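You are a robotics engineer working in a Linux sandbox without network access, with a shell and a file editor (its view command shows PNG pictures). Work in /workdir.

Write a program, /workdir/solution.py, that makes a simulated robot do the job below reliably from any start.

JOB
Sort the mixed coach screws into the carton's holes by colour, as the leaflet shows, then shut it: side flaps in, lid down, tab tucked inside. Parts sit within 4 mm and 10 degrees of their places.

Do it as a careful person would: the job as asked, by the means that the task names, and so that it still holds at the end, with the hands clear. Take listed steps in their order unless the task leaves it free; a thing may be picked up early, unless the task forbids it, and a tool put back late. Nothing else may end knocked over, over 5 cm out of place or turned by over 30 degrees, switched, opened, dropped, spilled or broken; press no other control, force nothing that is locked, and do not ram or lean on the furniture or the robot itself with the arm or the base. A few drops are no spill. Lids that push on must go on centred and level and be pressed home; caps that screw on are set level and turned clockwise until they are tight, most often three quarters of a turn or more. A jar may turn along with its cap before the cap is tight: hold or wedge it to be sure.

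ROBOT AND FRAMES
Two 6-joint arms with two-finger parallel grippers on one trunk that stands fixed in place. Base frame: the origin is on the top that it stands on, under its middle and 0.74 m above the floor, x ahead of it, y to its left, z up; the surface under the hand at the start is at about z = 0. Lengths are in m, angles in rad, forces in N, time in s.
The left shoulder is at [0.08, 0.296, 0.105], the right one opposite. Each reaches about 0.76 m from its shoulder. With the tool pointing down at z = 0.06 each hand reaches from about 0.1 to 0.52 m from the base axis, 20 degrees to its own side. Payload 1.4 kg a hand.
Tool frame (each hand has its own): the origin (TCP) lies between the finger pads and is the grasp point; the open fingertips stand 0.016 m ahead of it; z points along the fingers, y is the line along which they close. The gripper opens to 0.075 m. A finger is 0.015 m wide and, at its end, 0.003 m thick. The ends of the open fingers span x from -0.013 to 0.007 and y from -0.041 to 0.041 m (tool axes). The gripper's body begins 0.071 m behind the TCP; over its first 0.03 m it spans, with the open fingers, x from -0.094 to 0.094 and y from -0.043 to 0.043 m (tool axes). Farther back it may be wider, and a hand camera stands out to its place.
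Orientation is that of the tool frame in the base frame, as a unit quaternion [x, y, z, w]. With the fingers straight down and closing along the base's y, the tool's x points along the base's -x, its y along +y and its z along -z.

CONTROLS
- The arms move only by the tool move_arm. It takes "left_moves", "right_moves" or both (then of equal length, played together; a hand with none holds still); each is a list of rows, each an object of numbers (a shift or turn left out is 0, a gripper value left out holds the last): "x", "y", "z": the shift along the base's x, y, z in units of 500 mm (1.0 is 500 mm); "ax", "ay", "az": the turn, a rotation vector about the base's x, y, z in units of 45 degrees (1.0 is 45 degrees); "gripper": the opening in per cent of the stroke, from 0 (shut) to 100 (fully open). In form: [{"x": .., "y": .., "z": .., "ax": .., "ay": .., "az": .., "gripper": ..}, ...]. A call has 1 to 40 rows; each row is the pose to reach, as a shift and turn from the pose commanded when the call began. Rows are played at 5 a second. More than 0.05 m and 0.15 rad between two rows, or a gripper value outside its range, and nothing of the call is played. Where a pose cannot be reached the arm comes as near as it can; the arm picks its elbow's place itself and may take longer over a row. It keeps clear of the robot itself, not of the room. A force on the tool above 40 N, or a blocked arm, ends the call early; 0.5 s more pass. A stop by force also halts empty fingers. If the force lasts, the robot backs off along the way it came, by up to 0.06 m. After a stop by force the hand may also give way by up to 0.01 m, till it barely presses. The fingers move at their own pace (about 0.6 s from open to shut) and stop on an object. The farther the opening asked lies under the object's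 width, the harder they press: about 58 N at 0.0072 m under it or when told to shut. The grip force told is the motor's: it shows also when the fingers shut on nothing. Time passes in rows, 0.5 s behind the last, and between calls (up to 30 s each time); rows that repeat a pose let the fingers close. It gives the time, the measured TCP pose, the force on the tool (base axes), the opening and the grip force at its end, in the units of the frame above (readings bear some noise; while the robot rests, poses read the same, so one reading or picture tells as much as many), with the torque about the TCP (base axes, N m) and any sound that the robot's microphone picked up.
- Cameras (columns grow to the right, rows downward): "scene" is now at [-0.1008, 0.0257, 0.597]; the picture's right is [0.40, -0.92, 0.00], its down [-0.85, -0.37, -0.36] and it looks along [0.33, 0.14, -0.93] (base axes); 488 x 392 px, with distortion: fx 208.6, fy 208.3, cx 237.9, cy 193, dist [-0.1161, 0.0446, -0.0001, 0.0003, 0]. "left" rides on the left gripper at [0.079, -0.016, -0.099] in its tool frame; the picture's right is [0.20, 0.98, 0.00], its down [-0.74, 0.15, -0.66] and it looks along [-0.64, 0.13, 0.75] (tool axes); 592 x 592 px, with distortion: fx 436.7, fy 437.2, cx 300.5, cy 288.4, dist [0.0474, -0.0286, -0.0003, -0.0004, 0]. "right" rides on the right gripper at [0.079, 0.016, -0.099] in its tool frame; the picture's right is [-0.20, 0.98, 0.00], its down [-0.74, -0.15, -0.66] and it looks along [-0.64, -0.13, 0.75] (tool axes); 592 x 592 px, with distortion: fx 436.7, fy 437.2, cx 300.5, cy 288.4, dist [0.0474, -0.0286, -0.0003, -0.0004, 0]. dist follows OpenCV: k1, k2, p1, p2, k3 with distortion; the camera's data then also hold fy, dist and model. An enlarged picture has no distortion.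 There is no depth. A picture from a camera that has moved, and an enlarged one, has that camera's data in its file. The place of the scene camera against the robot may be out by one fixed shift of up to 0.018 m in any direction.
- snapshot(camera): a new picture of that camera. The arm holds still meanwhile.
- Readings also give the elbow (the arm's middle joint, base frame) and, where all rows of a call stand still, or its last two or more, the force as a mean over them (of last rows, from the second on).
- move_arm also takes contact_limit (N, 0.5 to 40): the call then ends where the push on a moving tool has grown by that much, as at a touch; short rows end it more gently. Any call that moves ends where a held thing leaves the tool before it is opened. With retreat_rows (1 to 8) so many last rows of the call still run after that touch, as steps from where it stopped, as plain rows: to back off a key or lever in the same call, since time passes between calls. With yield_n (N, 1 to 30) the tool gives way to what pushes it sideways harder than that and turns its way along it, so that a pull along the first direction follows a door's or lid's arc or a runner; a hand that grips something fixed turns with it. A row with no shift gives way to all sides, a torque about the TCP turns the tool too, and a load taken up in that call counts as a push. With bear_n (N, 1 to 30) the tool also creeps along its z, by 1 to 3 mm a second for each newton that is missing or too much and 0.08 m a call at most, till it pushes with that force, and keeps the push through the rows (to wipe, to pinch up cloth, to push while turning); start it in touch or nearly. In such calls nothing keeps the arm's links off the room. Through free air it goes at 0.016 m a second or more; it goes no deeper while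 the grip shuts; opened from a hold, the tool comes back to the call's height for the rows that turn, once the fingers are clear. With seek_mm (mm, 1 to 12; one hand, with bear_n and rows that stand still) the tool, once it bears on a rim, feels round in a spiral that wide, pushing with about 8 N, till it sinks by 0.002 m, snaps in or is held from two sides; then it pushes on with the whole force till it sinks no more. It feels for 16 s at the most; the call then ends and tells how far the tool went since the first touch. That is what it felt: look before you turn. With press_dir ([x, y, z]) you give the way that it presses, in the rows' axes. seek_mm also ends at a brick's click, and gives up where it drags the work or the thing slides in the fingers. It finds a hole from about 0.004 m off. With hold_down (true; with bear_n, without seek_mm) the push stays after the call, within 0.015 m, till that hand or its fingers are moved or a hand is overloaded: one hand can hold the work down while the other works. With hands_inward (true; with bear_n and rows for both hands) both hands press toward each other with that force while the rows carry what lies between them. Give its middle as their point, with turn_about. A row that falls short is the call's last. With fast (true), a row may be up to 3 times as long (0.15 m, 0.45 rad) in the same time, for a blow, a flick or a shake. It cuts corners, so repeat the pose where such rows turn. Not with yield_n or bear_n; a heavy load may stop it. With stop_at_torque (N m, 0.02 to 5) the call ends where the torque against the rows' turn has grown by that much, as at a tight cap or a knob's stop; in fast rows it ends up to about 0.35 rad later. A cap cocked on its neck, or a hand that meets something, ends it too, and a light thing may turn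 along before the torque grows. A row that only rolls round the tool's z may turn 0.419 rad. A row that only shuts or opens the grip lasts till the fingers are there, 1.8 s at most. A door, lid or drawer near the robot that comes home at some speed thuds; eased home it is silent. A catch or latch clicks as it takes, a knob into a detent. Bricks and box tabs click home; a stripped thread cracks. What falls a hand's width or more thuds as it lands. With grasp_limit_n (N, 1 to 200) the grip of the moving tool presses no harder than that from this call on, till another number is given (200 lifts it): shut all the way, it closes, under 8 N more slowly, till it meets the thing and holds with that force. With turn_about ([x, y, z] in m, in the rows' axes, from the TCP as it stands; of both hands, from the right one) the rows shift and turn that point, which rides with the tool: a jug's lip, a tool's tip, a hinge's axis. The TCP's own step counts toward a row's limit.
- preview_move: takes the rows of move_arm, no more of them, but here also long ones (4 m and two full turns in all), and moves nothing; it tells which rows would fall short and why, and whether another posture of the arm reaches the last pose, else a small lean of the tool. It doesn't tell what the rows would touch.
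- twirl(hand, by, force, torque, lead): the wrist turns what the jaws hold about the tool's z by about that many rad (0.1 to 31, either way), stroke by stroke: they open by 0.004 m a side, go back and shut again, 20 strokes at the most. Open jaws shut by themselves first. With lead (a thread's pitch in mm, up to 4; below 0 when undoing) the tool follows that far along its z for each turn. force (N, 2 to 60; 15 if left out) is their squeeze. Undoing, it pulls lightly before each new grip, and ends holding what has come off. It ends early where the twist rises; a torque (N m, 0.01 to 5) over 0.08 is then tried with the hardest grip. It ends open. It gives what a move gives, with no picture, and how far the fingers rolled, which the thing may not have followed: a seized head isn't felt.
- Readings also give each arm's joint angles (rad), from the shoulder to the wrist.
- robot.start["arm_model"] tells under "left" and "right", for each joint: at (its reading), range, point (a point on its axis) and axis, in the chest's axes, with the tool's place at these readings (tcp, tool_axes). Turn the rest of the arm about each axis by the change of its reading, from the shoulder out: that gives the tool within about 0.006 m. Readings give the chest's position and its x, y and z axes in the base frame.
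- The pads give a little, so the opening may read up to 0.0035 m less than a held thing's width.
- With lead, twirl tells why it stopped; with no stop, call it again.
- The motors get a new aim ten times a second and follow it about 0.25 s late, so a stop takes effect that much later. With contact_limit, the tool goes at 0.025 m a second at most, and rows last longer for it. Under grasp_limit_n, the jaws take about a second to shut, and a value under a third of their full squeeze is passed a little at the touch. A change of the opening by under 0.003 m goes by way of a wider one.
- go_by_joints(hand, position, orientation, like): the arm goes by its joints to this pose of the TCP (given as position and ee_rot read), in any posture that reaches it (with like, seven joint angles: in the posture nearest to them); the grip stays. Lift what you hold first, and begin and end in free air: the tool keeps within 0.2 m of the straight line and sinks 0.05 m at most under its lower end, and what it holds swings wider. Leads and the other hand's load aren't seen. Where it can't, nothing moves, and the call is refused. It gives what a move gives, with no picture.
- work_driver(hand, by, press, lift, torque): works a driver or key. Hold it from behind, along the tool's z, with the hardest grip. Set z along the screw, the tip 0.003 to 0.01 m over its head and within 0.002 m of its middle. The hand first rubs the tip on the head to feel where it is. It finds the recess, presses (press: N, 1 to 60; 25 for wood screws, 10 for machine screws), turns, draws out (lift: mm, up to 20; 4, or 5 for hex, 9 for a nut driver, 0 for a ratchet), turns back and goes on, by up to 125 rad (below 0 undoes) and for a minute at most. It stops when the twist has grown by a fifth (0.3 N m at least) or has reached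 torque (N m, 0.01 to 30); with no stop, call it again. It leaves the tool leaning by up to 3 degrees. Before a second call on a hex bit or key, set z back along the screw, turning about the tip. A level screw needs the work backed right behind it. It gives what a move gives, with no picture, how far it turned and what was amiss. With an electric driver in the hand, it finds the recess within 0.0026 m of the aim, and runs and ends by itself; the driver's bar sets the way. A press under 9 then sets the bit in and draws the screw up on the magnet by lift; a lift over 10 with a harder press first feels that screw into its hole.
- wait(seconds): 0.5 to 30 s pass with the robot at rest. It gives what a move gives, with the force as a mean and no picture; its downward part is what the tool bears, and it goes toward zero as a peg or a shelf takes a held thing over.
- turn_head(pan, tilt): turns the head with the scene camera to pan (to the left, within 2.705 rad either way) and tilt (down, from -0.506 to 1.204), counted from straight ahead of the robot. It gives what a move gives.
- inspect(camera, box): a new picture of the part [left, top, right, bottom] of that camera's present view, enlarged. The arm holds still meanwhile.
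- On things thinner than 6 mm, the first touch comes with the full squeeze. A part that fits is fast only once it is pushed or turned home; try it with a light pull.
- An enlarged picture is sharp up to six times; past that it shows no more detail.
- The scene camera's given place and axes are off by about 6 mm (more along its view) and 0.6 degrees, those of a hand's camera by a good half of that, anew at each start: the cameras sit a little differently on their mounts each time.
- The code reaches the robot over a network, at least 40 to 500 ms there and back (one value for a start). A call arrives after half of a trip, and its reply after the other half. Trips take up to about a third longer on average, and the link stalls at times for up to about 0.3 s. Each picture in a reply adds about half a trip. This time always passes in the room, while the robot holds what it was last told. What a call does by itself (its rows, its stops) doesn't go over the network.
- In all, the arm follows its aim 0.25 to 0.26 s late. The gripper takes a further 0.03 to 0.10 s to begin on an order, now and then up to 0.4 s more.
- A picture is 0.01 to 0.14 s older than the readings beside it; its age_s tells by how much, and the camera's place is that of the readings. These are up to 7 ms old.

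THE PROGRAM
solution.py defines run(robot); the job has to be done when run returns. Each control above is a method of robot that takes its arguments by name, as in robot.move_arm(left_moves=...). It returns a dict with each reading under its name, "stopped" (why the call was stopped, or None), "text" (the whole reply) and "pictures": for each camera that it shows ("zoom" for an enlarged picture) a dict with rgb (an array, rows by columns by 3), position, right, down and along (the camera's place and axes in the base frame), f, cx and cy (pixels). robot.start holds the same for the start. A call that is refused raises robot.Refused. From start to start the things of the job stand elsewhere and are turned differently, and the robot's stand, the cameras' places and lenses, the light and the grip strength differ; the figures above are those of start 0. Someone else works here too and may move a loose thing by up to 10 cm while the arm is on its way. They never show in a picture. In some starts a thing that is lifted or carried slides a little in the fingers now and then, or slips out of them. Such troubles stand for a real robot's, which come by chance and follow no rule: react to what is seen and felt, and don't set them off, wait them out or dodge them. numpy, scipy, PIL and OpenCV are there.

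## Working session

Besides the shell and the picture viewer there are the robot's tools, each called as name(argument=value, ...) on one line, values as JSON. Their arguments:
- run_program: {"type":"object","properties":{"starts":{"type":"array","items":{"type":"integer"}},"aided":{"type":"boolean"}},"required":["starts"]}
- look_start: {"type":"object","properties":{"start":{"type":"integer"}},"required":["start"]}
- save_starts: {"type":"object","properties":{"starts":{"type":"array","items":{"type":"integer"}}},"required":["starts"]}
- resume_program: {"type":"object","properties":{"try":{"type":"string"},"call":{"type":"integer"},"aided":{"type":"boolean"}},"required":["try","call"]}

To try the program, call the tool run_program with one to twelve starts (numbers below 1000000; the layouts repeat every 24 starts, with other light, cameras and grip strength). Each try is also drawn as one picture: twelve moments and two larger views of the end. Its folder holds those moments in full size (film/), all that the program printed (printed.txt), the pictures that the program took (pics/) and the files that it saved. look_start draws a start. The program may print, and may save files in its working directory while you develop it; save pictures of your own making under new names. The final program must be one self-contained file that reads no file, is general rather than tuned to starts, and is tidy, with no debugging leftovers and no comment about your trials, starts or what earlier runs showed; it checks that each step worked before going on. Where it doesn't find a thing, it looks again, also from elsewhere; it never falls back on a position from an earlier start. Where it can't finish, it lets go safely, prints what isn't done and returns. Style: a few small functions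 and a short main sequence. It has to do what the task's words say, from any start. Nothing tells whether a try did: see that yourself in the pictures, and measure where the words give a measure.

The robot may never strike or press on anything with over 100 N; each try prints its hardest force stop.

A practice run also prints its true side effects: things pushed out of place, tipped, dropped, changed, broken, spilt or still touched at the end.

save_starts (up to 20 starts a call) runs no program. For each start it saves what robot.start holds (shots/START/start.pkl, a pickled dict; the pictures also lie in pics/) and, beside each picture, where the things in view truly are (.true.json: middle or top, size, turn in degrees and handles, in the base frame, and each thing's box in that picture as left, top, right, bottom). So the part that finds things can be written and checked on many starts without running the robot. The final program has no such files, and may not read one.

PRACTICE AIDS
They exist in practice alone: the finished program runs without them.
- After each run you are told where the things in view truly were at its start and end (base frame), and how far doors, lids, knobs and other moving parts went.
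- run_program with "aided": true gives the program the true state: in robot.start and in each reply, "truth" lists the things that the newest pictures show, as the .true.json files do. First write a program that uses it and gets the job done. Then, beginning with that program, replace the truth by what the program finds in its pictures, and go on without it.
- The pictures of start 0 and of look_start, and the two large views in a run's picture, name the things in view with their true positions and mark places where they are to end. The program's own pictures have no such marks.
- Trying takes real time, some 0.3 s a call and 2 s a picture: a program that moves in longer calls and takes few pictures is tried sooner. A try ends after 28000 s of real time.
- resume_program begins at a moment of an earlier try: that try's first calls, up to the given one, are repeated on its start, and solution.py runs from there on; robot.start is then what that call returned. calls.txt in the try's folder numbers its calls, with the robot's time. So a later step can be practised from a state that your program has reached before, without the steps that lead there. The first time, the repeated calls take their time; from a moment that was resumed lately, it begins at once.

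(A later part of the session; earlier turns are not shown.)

```bash
cd /workdir && cat src/g_scene.py src/h_sort.py src/i_shut.py src/z_main.py
```

```text
class Scene:
    """The robot and the things around it."""

    def __init__(self, robot):
        self.robot, self.belief, self.things = robot, Belief(), []
        self.belief.reset("scene camera", 0, [10 * MM] * 3 + [0.7 * DEG] * 3)
        self.arms = {side: Arm(self, side) for side in ("left", "right")}
        self.carton, self.leaflet = Carton(self.belief, "carton"), Leaflet(self.belief, "leaflet")
        self.blocks = [Block(self.belief, name) for name in ("first block", "second block")]
        self.overview = None

    def note(self, *words):
        pass

    def boxes(self, without=None):
        return [part for thing in self.things if thing is not without for part in thing.boxes(thing.pose)]

    def nearest_arm(self, thing):
        return self.arms["left" if thing.pose[1, 3] > self.carton.pose[1, 3] else "right"]

    def obstacles(self, arm, without=None, resting=False):
        """The boxes and the balls that an arm has to keep clear of."""
        other, = (other for other in self.arms.values() if other is not arm)
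        return SURROUNDINGS + self.boxes(without), other.balls(REST[other.side] if resting else other.joints)

    def play(self, paths, gap=None, **options):
        """Move the arms along paths of joint angles. Tells whether a touch ended the move."""
        count = max(map(len, paths.values()))
        for first in range(0, count, 20):
            part = slice(first, min(first + 20, count))
            moves = {arm.side + "_moves": arm.rows((path + path[-1:] * count)[part], gap)
                     for arm, path in paths.items()}
            reply = self.robot.move_arm(**moves, **options)
            for arm in self.arms.values():
                arm.read(reply)
            if reply["stopped"] and "contact_limit" in options:
                return True
            if reply["stopped"] or "out of reach" in reply["text"]:
                raise Trouble(f"a move ended early: {reply['stopped'] or 'out of reach'}")
        return False

    def look(self, arm=None):
        name = arm.side if arm else "scene"
        return View(self, self.robot.snapshot(camera=name)["pictures"][name], arm)

    def zoom(self, centre, radius):
        """An enlarged picture of a place from the scene camera."""
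        size = np.array(self.overview.rgb.shape[1::-1])
        half = size * np.clip(radius * self.overview.scale(centre) / size[1], 1 / 12, 0.5)
        middle = np.clip(self.overview.pixels(centre), half, size - half)
        reply = self.robot.inspect(camera="scene", box=[int(value) for value in (*(middle - half), *(middle + half))])
        return View(self, reply["pictures"]["zoom"])

    def find(self, thing):
        """Look for a thing all over the table with the scene camera, and add it to the known ones."""
        places = itertools.product(np.arange(0.06, 0.38, thing.tile) + thing.tile / 2,
                                   np.arange(-0.38, 0.58, thing.tile) + thing.tile / 2)
        matches = [self.overview.search(thing, place, 0.55 * thing.tile, thing.turns) for place in places]
        ranked = [place for _, place in sorted(matches, key=lambda match: -match[0])
                  if all(np.linalg.norm(place[:2] - other.pose[:2, 3]) > 0.09 for other in self.things)]
        for place in ranked[:3]:
            self.belief.reset(thing.name, place, UNKNOWN_PLACE)
            if self.zoom(np.array([*place[:2], thing.level]), thing.radius + 15 * MM).locate(thing):
                self.things.append(thing)
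                return thing
        raise Trouble(f"the {thing.name} is not to be seen")

    def rest(self):
        for arm in sorted(self.arms.values(), key=lambda arm: -arm.pose[2, 3]):
            arm.rest()

    def survey(self, pan=0.3):
        """Find the things and the colours of the screws in the blocks, with the arms out of the way."""
        self.robot.turn_head(pan=pan, tilt=1.05)
        self.overview, self.things = self.look(), []
        self.find(self.carton)
        for block in self.blocks:
            self.find(block)
            view = self.zoom(apply(block.pose, (0, 0, BLOCK_Z)), 75 * MM)
            wood = np.median([view.colour(block.pose @ frame((x, y, BLOCK_Z + HEAD_HALF)))
                              for x, y in ((0, 0), (0.04, 0), (-0.04, 0), (0, 0.04), (0, -0.04))], axis=0)
            colours = [view.colour(block.screw(socket)) for socket in range(4)]
            self.note("colours", wood, colours)
            block.screws = {socket: name for socket, rgb in enumerate(colours) if (name := screw_colour(rgb, wood))}
        self.find(self.leaflet)


# ---------------------------------------------------------------- sorting

def in_hand(lean):
    """The pose in the tool frame of an upright screw taken with this lean."""
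    return frame(GRIP_POINT, attitude(0, lean).T @ attitude(0))


def ease(arm, poses, obstacles, gap, held=None, wanted=5 * MM):
    """How well an arm reaches these poses: 1 at best, under 0 if it does not or would touch something."""
    worst, joints = 1, None
    for pose in poses:
        joints = arm.solve(pose, joints)
        worst = min(worst, (arm.chain.margin(joints) - 0.03) / 0.15)
        if worst < 0:
            break
        worst = min(worst, arm.room(joints, obstacles, gap, held) / wanted)
    return worst


def best_grip(arm, screw, held, obstacles, gap):
    """Of the six ways to hold a standing screw by its flats, the best: its ease and the tool's pose."""
    ways = []
    for turn in np.arange(6) * 60 * DEG:
        tool = screw @ frame(turn=(0, 0, turn)) @ inverse(held)
        score = ease(arm, [raised(tool, height * MM) for height in (35, 2, 15)], obstacles, gap)
        ways.append((score - 0.1 * abs(arm.solve(tool)[5]) if score > 0 else score, tool))
    return max(ways, key=lambda way: way[0])


def plan(scene, colour, arms):
    """Choose a screw of this colour, its hole, the arm and its lean."""
    carton, choices = scene.carton, []
    holes = [hole for hole, name in enumerate(HOLE_COLOURS) if name == colour and hole not in carton.screws]
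    for arm, lean in itertools.product(arms, (8, 15, 22, 29, 36, 43)):
        obstacles, held = scene.obstacles(arm, resting=True), in_hand(lean)
        picks = [(best_grip(arm, block.screw(socket), held, obstacles, PICK_GAP)[0], block, socket)
                 for block in scene.blocks for socket, name in block.screws.items()
                 if name == colour and scene.nearest_arm(block) is arm]
        if picks:
            pick_ease, block, socket = max(picks, key=lambda pick: pick[0])
            for hole in holes:
                place_ease, _ = best_grip(arm, carton.screw(hole), held, obstacles, RELEASE_GAP)
                near = HOLES[hole][0] * (1 if arm.side == "right" else -1)
                score = min(pick_ease, place_ease)
                choices.append((score > 0, score + 30 * near - abs(lean - 22) / 100, arm, lean, block, socket, hole))
    return max(choices, key=lambda choice: choice[:2], default=(False,))


def above(arm, pose, least=30 * MM, most=65 * MM):
    """The pose straight above this one, as high as the arm comfortably goes."""
    heights = np.arange(most, least, -5 * MM)
    fits = (height for height in heights if arm.chain.margin(arm.solve(raised(pose, height))) > 0.04)
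    return raised(pose, next(fits, least))


def viewpoint(arm, thing, heading, lean=20, wanted=20 * MM):
    """A tool pose, turned about as asked, from which the hand's camera has the thing in view."""
    target, obstacles = apply(thing.pose, (0, 0, thing.level)), arm.scene.obstacles(arm)
    for swing, tip, distance in itertools.product((0, 25, -25, 50, -50, 80, -80), (0, 12, -12, 24), (0.21, 0.24, 0.27)):
        sight = apply(arm.mount, np.array([0, -0.35, 0.94]) * distance)
        pose = tool_at(target, attitude(heading + swing, lean + tip), sight)
        if ease(arm, [pose], obstacles, PICK_GAP, arm.held, wanted) >= 0.99:
            return pose
    raise Trouble(f"the {arm.side} hand gets no view of the {thing.name}")


def heading_of(tool):
    """The heading and the lean of a tool pose."""
    return np.arctan2(-tool[0, 1], tool[1, 1]) / DEG, np.arcsin(-tool[2, 0]) / DEG


def check(arm, thing, **search):
    """Look at a thing with the hand's camera; it must be about where it was."""
    view = arm.scene.look(arm)
    if not view.locate(thing, **search):
        raise Trouble(f"the {thing.name} is not where it was")
    return view


def calibrate(arm):
    """Learn the errors of an arm's readings by looking at the carton from two sides."""
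    carton = arm.scene.carton
    away = carton.pose[:2, 3] - arm.chain.points[0, :2]
    for swing in (-25, 25):
        arm.travel(viewpoint(arm, carton, np.arctan2(away[1], away[0]) / DEG + swing, wanted=35 * MM))
        check(arm, carton, reach=45 * MM)


def pick(arm, block, socket, lean):
    """Take a screw out of its block."""
    scene, held = arm.scene, in_hand(lean)

    def grip_pose():
        score, tool = best_grip(arm, block.screw(socket), held, scene.obstacles(arm), PICK_GAP)
        if score < 0:
            raise Trouble("the screw is out of reach")
        return tool

    arm.grip(PICK_GAP)
    arm.travel(viewpoint(arm, block, *heading_of(grip_pose())))
    check(arm, block)
    place = inverse(block.pose) @ grip_pose()
    arm.travel(raised(block.pose @ place, 25 * MM))
    check(arm, block, reach=8 * MM, turn=2.5 * DEG)
    if arm.go(block.pose @ place, step=5 * MM, contact_limit=15):
        raise Trouble("the fingers met something above the screw")
    arm.settle(block.pose @ place)
    held[[0, 2], 3] = apply(inverse(arm.pose), block.screw(socket)[:3, 3])[[0, 2]]
    arm.grip(0)
    scene.note("gripped", arm.gap, held[:3, 3] / MM)
    if not HEAD_FLATS - 2 * MM < arm.gap < HEAD_FLATS + 0.5 * MM:
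        raise Trouble("the fingers did not get the screw by its flats")
    arm.held = held
    colour = block.screws.pop(socket)
    arm.go(above(arm, arm.pose), step=8 * MM)
    return colour


def place(arm, hole, colour):
    """Put the held screw into its hole."""
    scene, carton = arm.scene, arm.scene.carton

    def grip_pose():
        score, tool = best_grip(arm, carton.screw(hole), arm.held, scene.obstacles(arm), RELEASE_GAP)
        if score < 0:
            raise Trouble("the hole is out of reach")
        return tool

    arm.travel(viewpoint(arm, carton, *heading_of(grip_pose())))
    check(arm, carton)
    seat = inverse(carton.pose) @ grip_pose()
    arm.travel(above(arm, carton.pose @ seat))
    for shift in ((0, 0), (0, 0), (2.5, 0), (-2.5, 0), (0, 2.5), (0, -2.5), (5, 0), (-5, 0)):
        aim = seat @ frame(np.array([*shift, 0]) * MM)
        arm.go(raised(carton.pose @ aim, 31 * MM))
        check(arm, carton, reach=8 * MM, turn=2.5 * DEG)
        arm.settle(raised(carton.pose @ aim, 29 * MM))
        scene.note("over hole", hole)
        arm.go(raised(carton.pose @ aim, 15 * MM), step=3 * MM)
        scene.note("probe", arm.force, difference(carton.pose @ seat, arm.pose)[:3] / MM)
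        if difference(carton.pose @ seat, arm.pose)[2] < 20 * MM:
            break
    else:
        raise Trouble("the screw does not go into its hole")
    arm.go(raised(arm.pose, -difference(carton.pose @ seat, arm.pose)[2]), step=4 * MM)
    scene.note("seated", arm.force, difference(carton.pose @ seat, arm.pose)[:3] / MM)
    arm.grip(RELEASE_GAP)
    arm.held, carton.screws[hole] = None, colour
    scene.belief.drift(carton.name, (1 * MM, 1 * MM, 0.5 * DEG))
    arm.go(above(arm, arm.pose))


def sort(scene):
    for arm in reversed(scene.arms.values()):
        scene.rest()
        calibrate(arm)
    last = arm
    for colour in HOLE_COLOURS:
        arms = list(scene.arms.values())
        choice = plan(scene, colour, [last]) if last else (False,)
        if not choice[0]:
            choice = plan(scene, colour, arms)
        if not choice[0]:
            raise Trouble(f"no {colour} screw can be brought to its hole")
        _, score, arm, lean, block, socket, hole = choice
        scene.note("plan", colour, arm.side, lean, block.name, socket, hole, score)
        if last and last is not arm:
            last.rest()
        place(arm, hole, pick(arm, block, socket, lean))
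        last = arm
    last.rest()


# ---------------------------------------------------------------- shutting

def touching(arm, part, angle, spot, turn, finger):
    """The tool pose in which a finger touches a card at this angle, with its tip over a spot (mm) of the card.

    `finger` is where that finger stands along the tool's y; 0 means both, shut.
    """
    carton, balls = arm.scene.carton, hand_balls(2 * abs(finger), arm.side)
    card = carton.pose @ hinge(part, {**carton.angles, part: angle})
    tool = tool_at(apply(card, np.array([*spot, 0]) * MM), turn, FINGERTIP + (0, finger, 0))
    balls = placed(inverse(card) @ tool, balls[(balls[:, 1] * finger >= 0) & (balls[:, 2] > -50 * MM)])
    half = np.array(CARDS[part]) * (MM, MM / 2)
    aside = np.linalg.norm(np.maximum(np.abs(balls[:, :2] - (0, half[1])) - half, 0), axis=1)
    over = aside < balls[:, 3]
    return frame(card[:3, 2] * (np.sqrt(balls[over, 3] ** 2 - aside[over] ** 2) - balls[over, 2]).max()) @ tool


def sweep(arm, part, end, *way):
    """The poses that bring a finger behind a card and push it along its arc."""
    start = arm.scene.carton.angles[part] + 8 / CARDS[part][1] / DEG
    poses = [touching(arm, part, angle, *way) for angle in np.linspace(start, end, 12)]
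    return [poses[0] @ frame((0, 0, -30 * MM))] + poses


def best_way(arm, part, end, spots):
    """How an arm best folds a card: the spot, the tool's rotation and the finger."""
    scene, carton, ways = arm.scene, arm.scene.carton, []
    boxes, balls = scene.obstacles(arm, without=carton, resting=True)
    obstacles = boxes + carton.boxes(carton.pose, CARDS if part == "lid" else (part,)), balls
    card = inverse(carton.pose @ hinge(part, carton.angles))
    for heading, lean, roll, spot, finger in itertools.product(
            range(-180, 180, 30), (-10, 0, 15, 30, 45), (0, -15, 15), spots, (0,) if part == "lid" else (0, -0.035, 0.035)):
        way = spot, attitude(yaw_of(carton.pose) / DEG + heading, lean, roll), finger
        tip = apply(card @ touching(arm, part, carton.angles[part], *way), FINGERTIP + (0, finger, 0)) / MM
        slant = np.arctan2(tip[2] - 2.5, CARDS[part][1] - tip[1]) / DEG  # between the finger and the card
        if slant < 58:
            ways.append((max(slant, 30) + abs(spot[0]) / 10 + abs(roll) / 5, way))
    best = (0, None)
    for _, way in sorted(ways, key=lambda way: way[0]):
        if arm.chain.margin(arm.solve(touching(arm, part, end, *way))) > 0.03:
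            poses = sweep(arm, part, end, *way)
            best = max(best, (ease(arm, poses, obstacles, 2 * abs(way[2]), wanted=8 * MM), way), key=lambda way: way[0])
            if best[0] > 0.9:
                break
    return best


def fold_flap(scene, part):
    arm, carton = scene.arms[part], scene.carton
    score, way = best_way(arm, part, 12, [(0, 24), (-20, 24), (20, 24)])
    scene.note("way", part, score, way[0], way[2], heading_of(frame(turn=way[1])))
    arm.grip(2 * abs(way[2]))
    arm.travel(viewpoint(arm, carton, heading_of(frame(turn=way[1]))[0]))
    check(arm, carton)
    poses = sweep(arm, part, 12, *way)
    arm.travel(poses[0])
    arm.go(*poses[1:], step=8 * MM)
    arm.go(touching(arm, part, -8, *way), step=1.5 * MM)
    scene.robot.wait(seconds=5)
    scene.note("a", part)
    arm.go(arm.pose @ frame((0, 0, -45 * MM)), step=8 * MM)
    carton.angles[part] = 35
    scene.note("a", part)


def stand_up(scene):
    """Draw both hands back and up, away from the things, and find their cameras' places."""
    paths = {}
    for side, arm in scene.arms.items():
        drawn_back = np.r_[arm.joints[0], -0.5, arm.joints[2:]]
        paths[arm] = arm.glide(arm.joints, drawn_back) + arm.glide(drawn_back, REST[side])
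    scene.play(paths, STROKE)
    for arm in scene.arms.values():
        scene.look(arm).fingertips()


def run(robot):
    scene = Scene(robot)
    stand_up(scene)
    scene.survey()
    sort(scene)
```

```bash
cd /workdir && cat dev/build.sh dev/dbg.py dev/from.py dev/xlib.py
```

```text
#!/bin/bash
cd /workdir
cat src/*.py "$@" > solution.py
python3 -c "import ast,sys;ast.parse(open('solution.py').read())"


# ======== development harness (not part of the final program)
import pickle, time, traceback, os
np.set_printoptions(precision=2, suppress=True, linewidth=200)
SCENE, STATES, BASE = [], {}, [0]
_scene_init = Scene.__init__
def _scene_init2(s, r): _scene_init(s, r); SCENE[:] = [s]
Scene.__init__ = _scene_init2
def dump_state(s):
    return dict(belief=(dict(s.belief.slots), s.belief.mean.copy(), s.belief.cov.copy()), things=[t.name for t in s.things],
                screws={t.name: dict(t.screws) for t in [s.carton] + s.blocks}, angles=dict(s.carton.angles),
                arms={k: (a.joints.copy(), a.gap, None if a.held is None else a.held.copy(), a.force) for k, a in s.arms.items()},
                overview=OVER[0])
OVER = [None]
def load_state(s, st):
    s.belief.slots, s.belief.mean, s.belief.cov = dict(st['belief'][0]), st['belief'][1].copy(), st['belief'][2].copy()
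    allt = {t.name: t for t in [s.carton, s.leaflet] + s.blocks}
    s.things = [allt[n] for n in st['things']]
    for n, v in st['screws'].items(): allt[n].screws = dict(v)
    s.carton.angles = dict(st['angles'])
    for k, v in st['arms'].items(): a = s.arms[k]; a.joints, a.gap, a.held, a.force = v
    if st['overview'] is not None: OVER[0] = st['overview']; s.overview = View(s, st['overview'])
class Recorder:
    def __init__(s, robot):
        s._r = robot; s.start = robot.start; s.Refused = robot.Refused; s.log = []; s.truth = robot.start.get('truth', []); s.time = 0
    def __getattr__(s, name):
        def call(**kw):
            if SCENE: STATES[BASE[0] + len(s.log)] = dump_state(SCENE[0])
            r = getattr(s._r, name)(**kw)
            if name == 'snapshot' and kw['camera'] == 'scene': OVER[0] = r['pictures']['scene']
            s.log.append((name, kw, r)); s.truth = r.get('truth', s.truth); s.time = r.get('time', s.time)
            if r.get('stopped'): NOTE.write('   STOP %s\n' % r['stopped'])
            for l in r['text'].split('\n'):
                if 'sound' in l.lower() or 'heard' in l.lower(): NOTE.write('   TEXT %s\n' % l[:300])
            return r
        return call
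NOTE = open('notes.txt', 'w')
def _fmt(w):
    if isinstance(w, (float, np.floating)): return '%.3g' % w
    if isinstance(w, (list, tuple)): return '[' + ' '.join(map(_fmt, w)) + ']'
    return str(w)
def _true_carton(s):
    t = [t for t in s.robot.truth if t['name'] == 'coach screw carton']
    return on_table(*t[0]['centre'][:2], t[0]['yaw'] * DEG) if t else None
def _now(t):
    if 'now' in t: return t['now']
    for v in t.values():
        if isinstance(v, dict) and 'now' in v: return v['now']
def _note(s, *words):
    extra = ''
    if words[0] == 'locate':
        p = s.belief[words[2]] if words[2] in s.belief.slots else None
        ts = [t for t in s.robot.truth if t['name'] in ('coach screw carton', 'screw block') and np.linalg.norm(p[:2] - t['centre'][:2]) < .05]
        if ts: extra = ' prior err %s %.1f' % ((p[:2] - ts[0]['centre'][:2]) / MM, p[2] / DEG - ts[0]['yaw'])
    if words[0] in ('over hole', 'seated', 'plan', 'truth') and _true_carton(s) is not None:
        C = inverse(_true_carton(s))
        for t in s.robot.truth:
            if t['name'].endswith('coach screw'):
                p = apply(C, t['centre']) / MM
                if abs(p[0]) < 90 and abs(p[1]) < 60: extra += ' %s%s t%s y%.0f' % (t['name'][0], p.round().astype(int), t['tilt'], (t['yaw'] - yaw_of(inverse(C)) / DEG + 30) % 60 - 30)
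    if words[0] == 'a':
        for t in s.robot.truth:
            if t['name'] == 'coach screw carton': extra += ' C%s %s' % (np.round(np.array(t['centre'][:2]) * 1000).astype(int), t['yaw']) + (' tilt %s' % t['tilt'] if t.get('tilt') else '')
        for key, word in (('L', 'left coach'), ('R', 'right coach'), ('lid', 'carton lid'), ('tab', 'carton tab')):
            for t in s.robot.truth:
                if word in t['name']: extra += ' %s %s' % (key, _now(t))
    NOTE.write('#%d t%.0f %s%s\n' % (s.robot._r.i if isinstance(getattr(s.robot._r, '__dict__', {}).get('i'), int) else BASE[0] + len(s.robot.log), s.robot.time, ' '.join(map(_fmt, words)), extra)); NOTE.flush()
Scene.note = _note
_run = run
def run(robot):
    rec = Recorder(robot); t0 = time.time()
    try: _run(rec)
    except Exception: traceback.print_exc(file=NOTE); print(traceback.format_exc()[-300:])
    NOTE.write('real %.0f s cpu %.0f\n' % (time.time() - t0, time.process_time())); NOTE.flush()
    pickle.dump((rec.start, rec.log), open('log.pkl', 'wb'))
    STATES[BASE[0] + len(rec.log)] = dump_state(SCENE[0]); pickle.dump((rec.start, STATES), open('states.pkl', 'wb'))


# ======== start from a saved state of an earlier try: FROM = (rundir, call), experiment(s)
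def _run(rec):
    start, states = pickle.load(open('/workdir/' + FROM[0] + '/states.pkl', 'rb'))
    now = rec.start; rec.start = start; BASE[0] = FROM[1]
    s = Scene(rec); load_state(s, states[FROM[1]])
    if 'left_position' in now:
        for a in s.arms.values(): a.read(now)
    experiment(s)
def inward(s, arm):
    return yaw_of(s.carton.pose) / DEG + (0 if arm.side == 'left' else 180)
def shot(s, r=100):
    return s.zoom(apply(s.carton.pose, (0, 0, .05)), r * MM)
def local(s, arm, p=FINGERTIP):
    return apply(inverse(s.carton.pose) @ arm.pose, p) / MM
def on_tab(arm, lid, tab, *way):
    c = arm.scene.carton; keep = dict(c.angles); c.angles['lid'] = lid
    p = touching(arm, 'tab', tab, *way); c.angles = keep
    return p
def sync(s, old):
    new = _true_carton(s); old = on_table(old[0] * MM, old[1] * MM, old[2] * DEG)
    p = s.carton.pose @ inverse(old) @ new
    s.belief.mean[s.belief.slots['carton']] = (*p[:2, 3], yaw_of(p))
def hand_at(s, arm, Y, z, finger, roll, X=0, lean=25):
    """the fingertip's lowest corner (inner face) at Y, z; finger>0: front finger"""
    sign = 1 if arm.side == 'right' else -1
    turn = frame(turn=s.carton.pose[:3, 0] * roll * DEG)[:3, :3] @ attitude(inward(s, arm), lean)
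    return tool_at(apply(s.carton.pose, np.array([X, Y, z]) * MM), turn, np.array([6, sign * finger, 16]) * MM)
def tips(s, arm):
    sign = 1 if arm.side == 'right' else -1
    return [local(s, arm, np.array([6 * MM, k * sign * arm.gap / 2, 16 * MM]))[1:] for k in (1, -1)]
```

```bash
cd /workdir && cat dev/x1.py; echo ------; cat dev/x2.py; echo ------; cat dev/t2.py; echo -----; cat dev/t4.py; echo -----; cat dev/t5.py; echo ----; cat dev/replay.py; cat runs/026/notes.txt; cat runs/028/notes.txt
```

```text
FROM = ('runs/017_start1', 205)
def experiment(s):
    s.note('a', 'begin')
    for side in ('left', 'right'):
        fold_flap(s, side)
        if side == 'left': s.arms[side].rest()
    arm = s.arms['right']
    arm.grip(0)
    arm.travel(viewpoint(arm, s.carton, inward(s, arm)))
    check(arm, s.carton)
    way = (0, 78), attitude(inward(s, arm), 20), 0
    poses = sweep(arm, 'lid', 12, *way)
    arm.travel(poses[0]); arm.go(poses[1])
    arm.go(*[touching(arm, 'lid', a, *way) for a in np.linspace(128, 63, 8)], step=8 * MM)
    s.note('a', 63, local(s, arm), arm.force)
    top = touching(arm, 'lid', 60, *way)
    for d in range(0, 44, 4):
        arm.go(raised(top, -d * MM), step=2 * MM)
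        s.note('a', d, local(s, arm), arm.force)
------
FROM = ('runs/028_start1', 272)
def experiment(s):
    arm = s.arms['right']; sync(s, (124, 10, -72)); s.carton.angles.update(lid=0, tab=5, left=1, right=1)
    arm.go(raised(arm.pose, 40 * MM)); arm.grip(0)
    arm.travel(viewpoint(arm, s.carton, inward(s, arm))); s.look(arm)
    s.robot.wait(seconds=20); s.note('a')
    way = (0, 78), attitude(inward(s, arm), 20), 0
    p = touching(arm, 'lid', 0, *way)
    arm.travel(raised(p, 20 * MM))
    arm.go(raised(p, -14 * MM), step=2 * MM); s.note('a', arm.force)
    arm.go(raised(p, 50 * MM)); s.note('a', arm.force)
    arm.travel(viewpoint(arm, s.carton, inward(s, arm) - 40)); s.look(arm)
    arm.rest(); shot(s); s.look()
------
# offline planning check on all layouts (truth from shots; left block from logs where hidden)
import sys,pickle,time,glob,json
import numpy as np
np.set_printoptions(precision=3,suppress=True,linewidth=170)
exec(''.join(open(f).read() for f in sorted(glob.glob('src/*.py'))))
class R: pass
def layout(n):
    T=[]
    for f in glob.glob(f'shots/{n}/pics/*.true.json'):
        for t in json.load(open(f))['things']:
            if not any(u['name']==t['name'] and u['centre']==t['centre'] for u in T):T.append(t)
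    r=R();r.start=pickle.load(open(f'shots/{n}/start.pkl','rb'));s=Scene(r);bl=list(s.blocks)
    for t in T:
        p=np.r_[t['centre'][:2],t.get('yaw',0)*DEG]
        if t['name']=='coach screw carton':th=s.carton
        elif t['name']=='screw block':th=bl.pop(0);th.screws={0:'yellow',3:'yellow',1:'black',2:'zinc'}
        elif t['name']=='leaflet':th=s.leaflet;p[:2]=apply(on_table(*p),(0,-0.096,0))[:2]
        else:continue
        s.belief.reset(th.name,p,UNKNOWN_PLACE);s.things.append(th)
    for b in bl:s.blocks.remove(b)
    for b in s.blocks:
        b.screws={}
        for k in range(4):
            c=b.screw(k)[:2,3]
            for t in T:
                if t['name'].endswith('coach screw') and np.linalg.norm(c-t['centre'][:2])<.01:b.screws[k]=t['name'].split()[0]
    for b in s.blocks:
        rest=['black','yellow','zinc','yellow']
        for c in b.screws.values():rest.remove(c)
        for k in range(4):
            if k not in b.screws:b.screws[k]=rest.pop()
    for a in s.arms.values():s.belief.mean[s.belief.slots[a.side][:6]]=np.random.default_rng(n+len(a.side)).normal(size=6)*1.3*DEG
    for a in s.arms.values():put(a,REST[a.side])
    return s
def put(a,q):a.joints=q.copy()
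if __name__=='__main__':
  for n in map(int,sys.argv[1:]):
    s=layout(n);t0=time.time();out=[];last=None
    for colour in HOLE_COLOURS:
        ch=plan(s,colour,[last]) if last else (False,)
        if not ch[0]:ch=plan(s,colour,list(s.arms.values()))
        if not ch[0]:out.append('FAIL '+colour);continue
        _,sc,arm,lean,block,socket,hole=ch;ob=s.obstacles(arm)
        a,ta=best_grip(arm,block.screw(socket),in_hand(lean),ob,PICK_GAP);b,tb=best_grip(arm,s.carton.screw(hole),in_hand(lean),ob,RELEASE_GAP)
        v=''
        try:va=viewpoint(arm,block,*heading_of(ta));v+='%d'%round(heading_of(va)[0]-heading_of(ta)[0])
        except Trouble:v+='X'
        arm.held=in_hand(lean)
        try:vb=viewpoint(arm,s.carton,*heading_of(tb));v+='/%d'%round(heading_of(vb)[0]-heading_of(tb)[0])
        except Trouble:v+='/X'
        arm.held=None
        out.append('%s%d:%d %.1f %s'%(arm.side[0],hole,lean,min(a,b),v if v!='0/0' else ''));last=arm
        s.carton.screws[hole]=block.screws.pop(socket)
    print(n,len(s.blocks),'%.0fs'%(time.time()-t0),' | '.join(out))
-----
import sys; sys.argv,args=sys.argv[:1],sys.argv[1:]
exec(open('dev/t2.py').read().split("if __name__")[0])
def why(arm,P,ob,gap=0):
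    out=[];q=None
    for k,p in enumerate(P):
        q=arm.solve(p,q)
        if q is None:return 'noIK%d'%k
        m=arm.chain.margin(q)
        if m<.1:
            d=np.minimum(q-arm.chain.low,arm.chain.high-q)
            return 'J%s@%d %.2f'%(d.argmin()+1 if abs(d.min()-m)<1e-9 else 's',k,m)
        b=arm.balls(q,gap)
        cs=[clearance(b[1:],[x]) for x in ob[0]]
        if min(cs)<.006:return 'box%d@%d'%(np.argmin(cs),k)
        if spacing(b,ob[1])<.006:return 'other@%d'%k
        if spacing(b[12:],b[:5])<.006:return 'self@%d'%k
    return 'OK'
if __name__=='__main__':
  for n in map(int,args):
    s=layout(n);c=s.carton
    for b in s.blocks:b.screws={}
    part='left'
    for arm in s.arms.values():
        ob=s.obstacles(arm,without=c,resting=True);print(len(ob[0]),[t.name for t in s.things]);ob=(ob[0]+c.boxes(c.pose,(part,)),ob[1])
        for h in range(-180,180,30):
          row=[]
          for lean,roll in itertools.product((0,20,40),(-20,0,20)):
            turn=attitude(yaw_of(c.pose)/DEG+h,lean,roll);spot=(0,24)
            p=touching(arm,part,c.angles[part],spot,turn);card=c.pose@hinge(part,c.angles)
            steep=np.degrees(np.arctan2(apply(inverse(card)@p,FINGERTIP)[2]/MM-2.5,CARDS[part][1]-spot[1]))
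            row.append('%-16s'%('-' if steep>62 else '%d %s'%(steep,why(arm,sweep(arm,part,10,spot,turn),ob))))
          print('%4d'%h,''.join(row))
-----
# rectify the lid from logged pictures
import sys,pickle,glob
import numpy as np
exec(''.join(open(f).read() for f in sorted(glob.glob('src/*.py')))+open('dev/dbg.py').read().replace("open('notes.txt', 'w')","sys.stdout"))
class R:pass
def view_at(run,k):
    start,states=pickle.load(open(run+'/states.pkl','rb'));_,log=pickle.load(open(run+'/log.pkl','rb'))
    base=min(states);r=R();r.start=start;r.truth=[];r.log=[];r.time=0;r._r=r
    s=Scene(r);load_state(s,states[k-1]);name,kw,rep=log[k-1-base];pic=list(rep['pictures'].values())[0]
    return s,View(s,pic,s.arms.get(kw['camera'])),rep
def pics(run):
    start,states=pickle.load(open(run+'/states.pkl','rb'));_,log=pickle.load(open(run+'/log.pkl','rb'))
    return [(min(states)+i+1,e[0],e[1]['camera']) for i,e in enumerate(log) if e[0] in('snapshot','inspect')]
if __name__=='__main__':
    run='runs/029_start1';print(pics(run));out=[]
    for k,_,_ in pics(run)[:3]:
        s,v,_=view_at(run,k)
        g=np.dstack(np.meshgrid(np.arange(-90,90,.25),np.arange(55,-55,-.25),[58.5]))*MM
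        px=v.pixels(apply(s.carton.pose,g));im=np.dstack([sample(v.rgb[...,c],px) for c in (2,1,0)]).astype(np.uint8).copy()
        for x in range(-80,81,10):
            for y in range(-50,51,10):cv2.circle(im,((x+90)*4,(55-y)*4),1,(0,255,0),-1)
        out.append(im)
    cv2.imwrite('dev/v2.png',np.vstack(out[1:]))
----
"""python3 dev/replay.py rundir [script] : replays the logged replies through the present src; script runs after, with S (scene) and L (locals of the frames)"""
import sys,pickle,glob,os,traceback,io
import numpy as np
src=''.join(open(f).read() for f in sorted(glob.glob('/workdir/src/*.py')))
dbg=open('/workdir/dev/dbg.py').read().replace("open('notes.txt', 'w')","sys.stdout if not os.environ.get('Q') else open('/dev/null','w')")
open('/tmp/sol.py','w').write(src+dbg)
exec(compile(src+dbg,'/tmp/sol.py','exec'))
start,log=pickle.load(open(sys.argv[1]+'/log.pkl','rb'))
class End(BaseException):pass
class Fake:
    Refused=ValueError
    def __init__(s):s.start=start;s.i=0
    def __getattr__(s,name):
        def call(**kw):
            while s.i<len(log) and name=='move_arm'!=log[s.i][0] and False:pass
            if s.i>=min(len(log),int(os.environ.get('N',9999))):raise End('end')
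            if log[s.i][0]!=name:
                if name=='move_arm':return next(e[2] for e in log[s.i-1::-1] if e[0]=='move_arm')
                while s.i<len(log) and log[s.i][0]=='move_arm':
                    for a in S.arms.values():a.read(log[s.i][2])
                    s.i+=1
                if s.i>=len(log) or log[s.i][0]!=name:raise End('diverged')
            s.i+=1;return log[s.i-1][2]
        return call
_init=Scene.__init__
def _i(s,r):
    global S;S=s;_init(s,r)
Scene.__init__=_i
_fit=View.fit
def fit(v,thing,prior,*a,**k):
    out=_fit(v,thing,prior,*a,**k);n=v.scene.robot._r.i
    if str(n) in os.environ.get('SHOW','').split(','):
        im=cv2.resize((v.rgb*(0.6+0.4*v.free[...,None])).astype(np.uint8)[...,::-1],None,fx=2,fy=2,interpolation=cv2.INTER_CUBIC)
        for b,col in((prior,(0,0,255)),(out[0],(0,255,0))):
            pose=on_table(*b[thing.name]);eye=v.pose(b)[:3,3];P=apply(pose,thing.edges(apply(inverse(pose),eye))[:,0])
            P=P[~hidden(eye,P,thing.boxes(pose))]
            for p in v.pixels(P,b):cv2.circle(im,(int(p[0]*2+1),int(p[1]*2+1)),2,col,-1)
        cv2.imwrite('/tmp/show%d.png'%n,im)
    return out
View.fit=fit
L={}
try:_run(Recorder(Fake()))
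except (Exception,End) as e:
    print('ENDED',repr(e))
    tb=e.__traceback__
    if not isinstance(e,(End,Trouble)):traceback.print_exc()
    while tb:
        if tb.tb_frame.f_code.co_filename=='/tmp/sol.py':L.update(tb.tb_frame.f_locals)
        tb=tb.tb_next
if os.environ.get('SAVE'):
    STATES[len(S.robot.log)]=dump_state(S);pickle.dump((start,STATES),open(sys.argv[1]+'/states.pkl','wb'))
if len(sys.argv)>2:exec(sys.argv[2])cat: runs/026/notes.txt: No such file or directory
cat: runs/028/notes.txt: No such file or directory
```

```bash
cd /workdir && ls runs; for r in 025 026 027 028 029; do echo == $r; cat runs/${r}_start1/notes.txt | cut -c1-200; done; sed -n '/^FROM/,$p' runs/026_start1/solution.py 2>/dev/null; ls runs/028_start1
```

```text
002_start1
004_start15
005_start15
006_start11
007_start11
008_start11
009_start11
010_start0
010_start15
011_start0
011_start15
011_start16
012_start1
013_start1
014_start1
015_start1
016_start2
016_start3
016_start7
017_start1
018_start1
019_start1
020_start1
021_start1
022_start1
023_start1
024_start1
025_start1
026_start1
027_start1
028_start1
029_start1
== 025
#230 t396 a 3 [  0.96  81.12 145.36] [1.1 0.5 0.9] C[132  13] -71.0 L 35.3 R 35.2 lid 116.1 tab 31.1
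#231 t398 a 6 [  1.28  37.19 149.36] [0.8 1.  0.2] C[132  13] -71.0 L 35.3 R 35.2 lid 86.3 tab 28.6
#232 t400 a 9 [  0.24   0.09 137.38] [0.8 0.6 0.7] C[132  13] -71.0 L 35.4 R 35.2 lid 62.1 tab 27.6
#233 t401 a 60 3 [  0.06  -2.6  135.38] [0.4 0.3 0.4] C[132  13] -71.0 L 34.9 R 34.9 lid 60.6 tab 16.4
   TEXT heard: thud
#234 t403 a 59 6 [ -0.08  -4.09 129.98] [ 0.5 -0.9  2. ] C[132  13] -71.0 L 34.2 R 34.2 lid 61.1 tab -11.8
   TEXT heard: thud
#235 t404 a 58 6 [  1.28  -5.67 125.25] [ 0.1  0.5 -0.6] C[132  13] -71.0 L 34.7 R 34.8 lid 79.8 tab 46.9
#236 t405 a 56 6 [ -0.64  -6.12 125.13] [-0.2  1.   0.6] C[132  13] -71.0 L 34.7 R 34.8 lid 79.8 tab 40.2
#237 t406 a 54 5 [ -0.35 -11.49 124.33] [0.9 1.4 1.3] C[132  13] -71.0 L 34.7 R 34.8 lid 79.8 tab 40.2
#238 t407 a 51 4 [ -0.39 -14.28 123.91] [0.  0.2 0.7] C[132  13] -71.0 L 34.7 R 34.8 lid 79.8 tab 40.2
#239 t408 a 48 2 [ -0.15 -17.46 122.  ] [-0.6 -0.2  0.9] C[132  13] -71.0 L 34.7 R 34.8 lid 79.8 tab 40.2
#240 t409 a 45 0 [  0.47 -21.21 120.88] [-0.2 -2.4 -0.3] C[132  13] -71.0 L 34.7 R 34.8 lid 79.8 tab 40.2
#241 t412 a 42 [-33.37  -8.95 108.1 ] [-1.  -1.8 -1. ] C[132  13] -71.0 L 34.7 R 34.8 lid 79.8 tab 40.2
#242 t413 a 35 [-36.73 -10.87 101.92] [0.3 0.7 1. ] C[132  13] -71.0 L 34.7 R 34.8 lid 79.8 tab 40.2
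#243 t414 a 28 [-35.   -18.41  92.51] [ 0.4  0.7 -0.3] C[132  13] -71.0 L 34.7 R 34.8 lid 79.8 tab 40.2
#244 t415 a 22 [-34.44 -20.06  85.8 ] [0.6 0.5 0.2] C[132  13] -71.0 L 34.7 R 34.8 lid 79.8 tab 40.2
#245 t416 a 17 [-35.35 -23.32  81.48] [ 0.   1.  -0.6] C[132  13] -71.0 L 34.7 R 34.8 lid 79.8 tab 40.2
#246 t417 a 14 [-35.51 -24.28  79.07] [-0.4  1.   1.1] C[132  13] -71.0 L 34.7 R 34.8 lid 79.8 tab 40.2
real 39 s cpu 1
== 026
#243 t416 a 35 [-0.58 -4.81 95.31] [ 1.   0.3 -0.1] C[124  10] -72.0 L 12.8 R 12.8 lid 32.1 tab 33.5
#244 t417 a 25 [  0.81 -12.9   86.27] [ 0.6  0.3 -0.1] C[124  10] -72.0 L 8.7 R 8.7 lid 21.8 tab 33.5
#245 t419 a 15 [ -0.5  -18.53  78.61] [0.3 0.4 0. ] C[124  10] -72.0 L 6.1 R 6.1 lid 14.0 tab 33.5
#247 t427 a free C[124  10] -72.0 L 14.5 R 14.5 lid 36.0 tab 33.6
#253 t436 a free C[124  10] -72.0 R 14.5
Traceback (most recent call last):
  File "solution.py", line 1110, in run
    try: _run(rec)
         ~~~~^^^^^
  File "solution.py", line 1124, in _run
    experiment(s)
    ~~~~~~~~~~^^^
  File "solution.py", line 1164, in experiment
    arm.travel(hand_at(s, arm, -20, 135, -25, 15))
    ~~~~~~~~~~^^^^^^^^^^^^^^^^^^^^^^^^^^^^^^^^^^^^
  File "solution.py", line 404, in travel
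    self.play(self.route(end))
              ~~~~~~~~~~^^^^^
  File "solution.py", line 372, in route
    raise Trouble(f"the {self.side} arm finds no free way")
<run_path>.Trouble: the right arm finds no free way
real 46 s cpu 8
== 027
#255 t442 a [[-57.54 125.21] [ -3.45 125.42]] C[124  10] -72.0 L 14.5 R 14.5 lid 36.0 tab 33.6
#256 t444 a [[-60.56 101.13] [ -6.47 100.92]] C[124  10] -72.0 L 14.5 R 14.5 lid 36.0 tab 33.6
#257 t445 a [[-59.79  88.28] [-5.69 88.13]] C[124  10] -72.0 L 12.1 R 12.1 lid 30.6 tab 33.6
#258 t446 a [[-58.49  78.17] [-4.39 78.07]] C[124  10] -72.0 L 8.5 R 8.5 lid 21.2 tab 33.6
#260 t448 a 46 [[-52.66  74.54] [-6.96 74.54]] C[124  10] -73.0 L 6.8 R 6.8 lid 16.0 tab 33.0
#261 t449 a 42 [[-45.2   78.09] [-3.   78.07]] C[124  10] -72.0 L 5.9 R 5.9 lid 13.4 tab 31.6
#262 t450 a 38 [[-43.46  77.66] [-5.16 77.67]] C[124  10] -72.0 L 5.2 R 5.2 lid 11.4 tab 31.5
#263 t452 a 34 [[-39.24  76.98] [-5.44 77.12]] C[124  10] -72.0 L 5.1 R 5.1 lid 11.0 tab 31.6
#264 t453 a 30 [[-34.95  76.57] [-4.95 76.78]] C[124  10] -72.0 L 5.3 R 5.3 lid 11.5 tab 31.6
#265 t454 a 26 [[-31.4   78.58] [-5.2  78.59]] C[124  10] -72.0 L 5.9 R 5.9 lid 13.4 tab 31.6
#266 t455 a 22 [[-26.91  77.31] [-4.91 77.18]] C[124  10] -72.0 L 5.9 R 5.9 lid 13.5 tab 31.6
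#269 t462 a [[-57.41  78.33] [-3.31 78.27]] C[124  10] -73.0 L 8.9 R 8.9 lid 22.2 tab 31.8
#270 t466 a [[-57.41  78.33] [-3.31 78.27]] C[124  10] -73.0 L 8.8 R 8.8 lid 22.1 tab 31.9
real 54 s cpu 1
== 028
#256 t444 a [[-57.23  80.48] [16.17 80.65]] [0.5 1.8 1.4] C[124  10] -72.0 L 14.5 R 14.5 lid 36.0 tab 33.6
#257 t446 a [[-56.73  67.68] [16.67 67.47]] [ 0.4 -0.2  1.5] C[124  10] -72.0 L 7.2 R 7.2 lid 17.4 tab 33.6
   TEXT heard: thud, thud
#259 t447 a [[-50.79  67.11] [15.81 67.24]] [-1.6 -0.8  1. ] C[124  10] -72.0 L 6.5 R 6.5 lid 15.3 tab 20.1
   TEXT heard: thud, thud
#260 t448 a [[-46.98  67.15] [15.32 66.87]] [-1.5 -1.4 -0.7] C[125  10] -72.0 L 5.9 R 5.9 lid 13.3 tab 9.2
   TEXT heard: thud
#261 t450 a [[-43.6   68.73] [14.9  67.98]] [-0.1 -0.2  0.6] C[125  10] -72.0 L 6.0 R 6.0 lid 13.7 tab 1.3
#262 t451 a [[-39.66  69.89] [15.04 69.25]] [-0.8  0.2 -0.3] C[127  11] -72.0 L 6.4 R 6.4 lid 15.0 tab -8.7
#264 t453 a [[-37.65  69.12] [18.25 69.17]] [ 0.4 -0.1  0.2] C[129  12] -71.0 L 6.7 R 6.7 lid 16.0 tab -8.7
#265 t454 a [[-37.55  65.48] [18.25 65.76]] [-0.9  0.3  2.1] C[129  12] -71.0 L 5.2 R 5.2 lid 11.3 tab -9.6
#266 t455 a [[-37.33  62.76] [18.66 63.77]] [-1.4 -1.9  3.3] C[130  12] -71.0 tilt 2 L 3.7 R 3.7 lid 6.4 tab -7.6
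#267 t457 a [[-36.52  60.44] [20.07 61.33]] [-1.5 -2.8  5.8] C[131  12] -71.0 tilt 2 L 2.2 R 2.2 lid 1.8 tab -3.8
   TEXT heard: thud, thud
#268 t458 a [[-38.57  58.87] [17.53 59.47]] [-1.5 -3.2  8.9] C[130  13] -71.0 L 1.5 R 1.5 lid -0.0 tab 5.8
#270 t460 a [[-46.47  58.66] [20.43 59.15]] [ 0.1 -3.3 11.6] C[133  15] -70.0 L 1.5 R 1.5 lid -0.0 tab 5.8
#271 t464 a [[-54.7   70.75] [12.67 68.68]] [-0.2 -0.5 -0.6] C[133  15] -70.0 L 1.5 R 1.5 lid 0.0 tab 5.8
real 52 s cpu 1
== 029
#277 t489 a C[133  15] -70.0 L 1.5 R 1.5 lid 0.0 tab 5.8
#279 t495 a [-0.3 -2.3  9.7] C[133  15] -70.0 L 1.5 R 1.5 lid -0.0 tab 5.8
#280 t496 a [-0.1 -0.2 -0.3] C[133  15] -70.0 L 1.5 R 1.5 lid 0.0 tab 5.8
real 46 s cpu 1
FROM = ('runs/024_start1', 241)
def experiment(s):
    arm = s.arms['right']
    arm.grip(0); sync(s, (132, 13, -71))
    way = (0, 65), attitude(inward(s, arm), 20), 0
    for a in (35, 25, 15):
        arm.go(touching(arm, 'lid', a, *way), step=4 * MM)
        s.note('a', a, local(s, arm), arm.force)
    s.robot.wait(seconds=5)
    arm.go(raised(arm.pose, 55 * MM), step=5 * MM)
    s.carton.angles.update(lid=40, left=16, right=16)
    s.note('a', 'free')
    arm.travel(viewpoint(arm, s.carton, inward(s, arm))); s.look(arm)
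    arm.travel(viewpoint(arm, s.carton, inward(s, arm) - 45)); s.look(arm)
    arm.rest(); shot(s)
    s.note('a', 'free')
    arm.grip(50 * MM)
    arm.travel(hand_at(s, arm, -20, 135, -25, 15))
    s.note('a', tips(s, arm))
    for Y, z in ((-15, 115), (-15, 100), (-15, 88)):
        arm.go(hand_at(s, arm, Y, z, -25, 15), step=5 * MM)
        s.note('a', tips(s, arm))
    s.look(arm)
    for g in (40, 32, 26, 20, 15, 10):
        arm.go(hand_at(s, arm, -15, 88, -g / 2, 15), step=1.5 * MM, gap=g * MM)
        s.note('a', g, tips(s, arm))
    s.look(arm)
    s.robot.wait(seconds=5)
    arm.go(hand_at(s, arm, -15, 88, -25, 15), step=5 * MM, gap=50 * MM)
    s.note('a', tips(s, arm))
    s.robot.wait(seconds=3)
    s.note('a', tips(s, arm))
calls.txt
film
film.png
log.pkl
notes.txt
pics
printed.txt
solution.py
states.pkl
```

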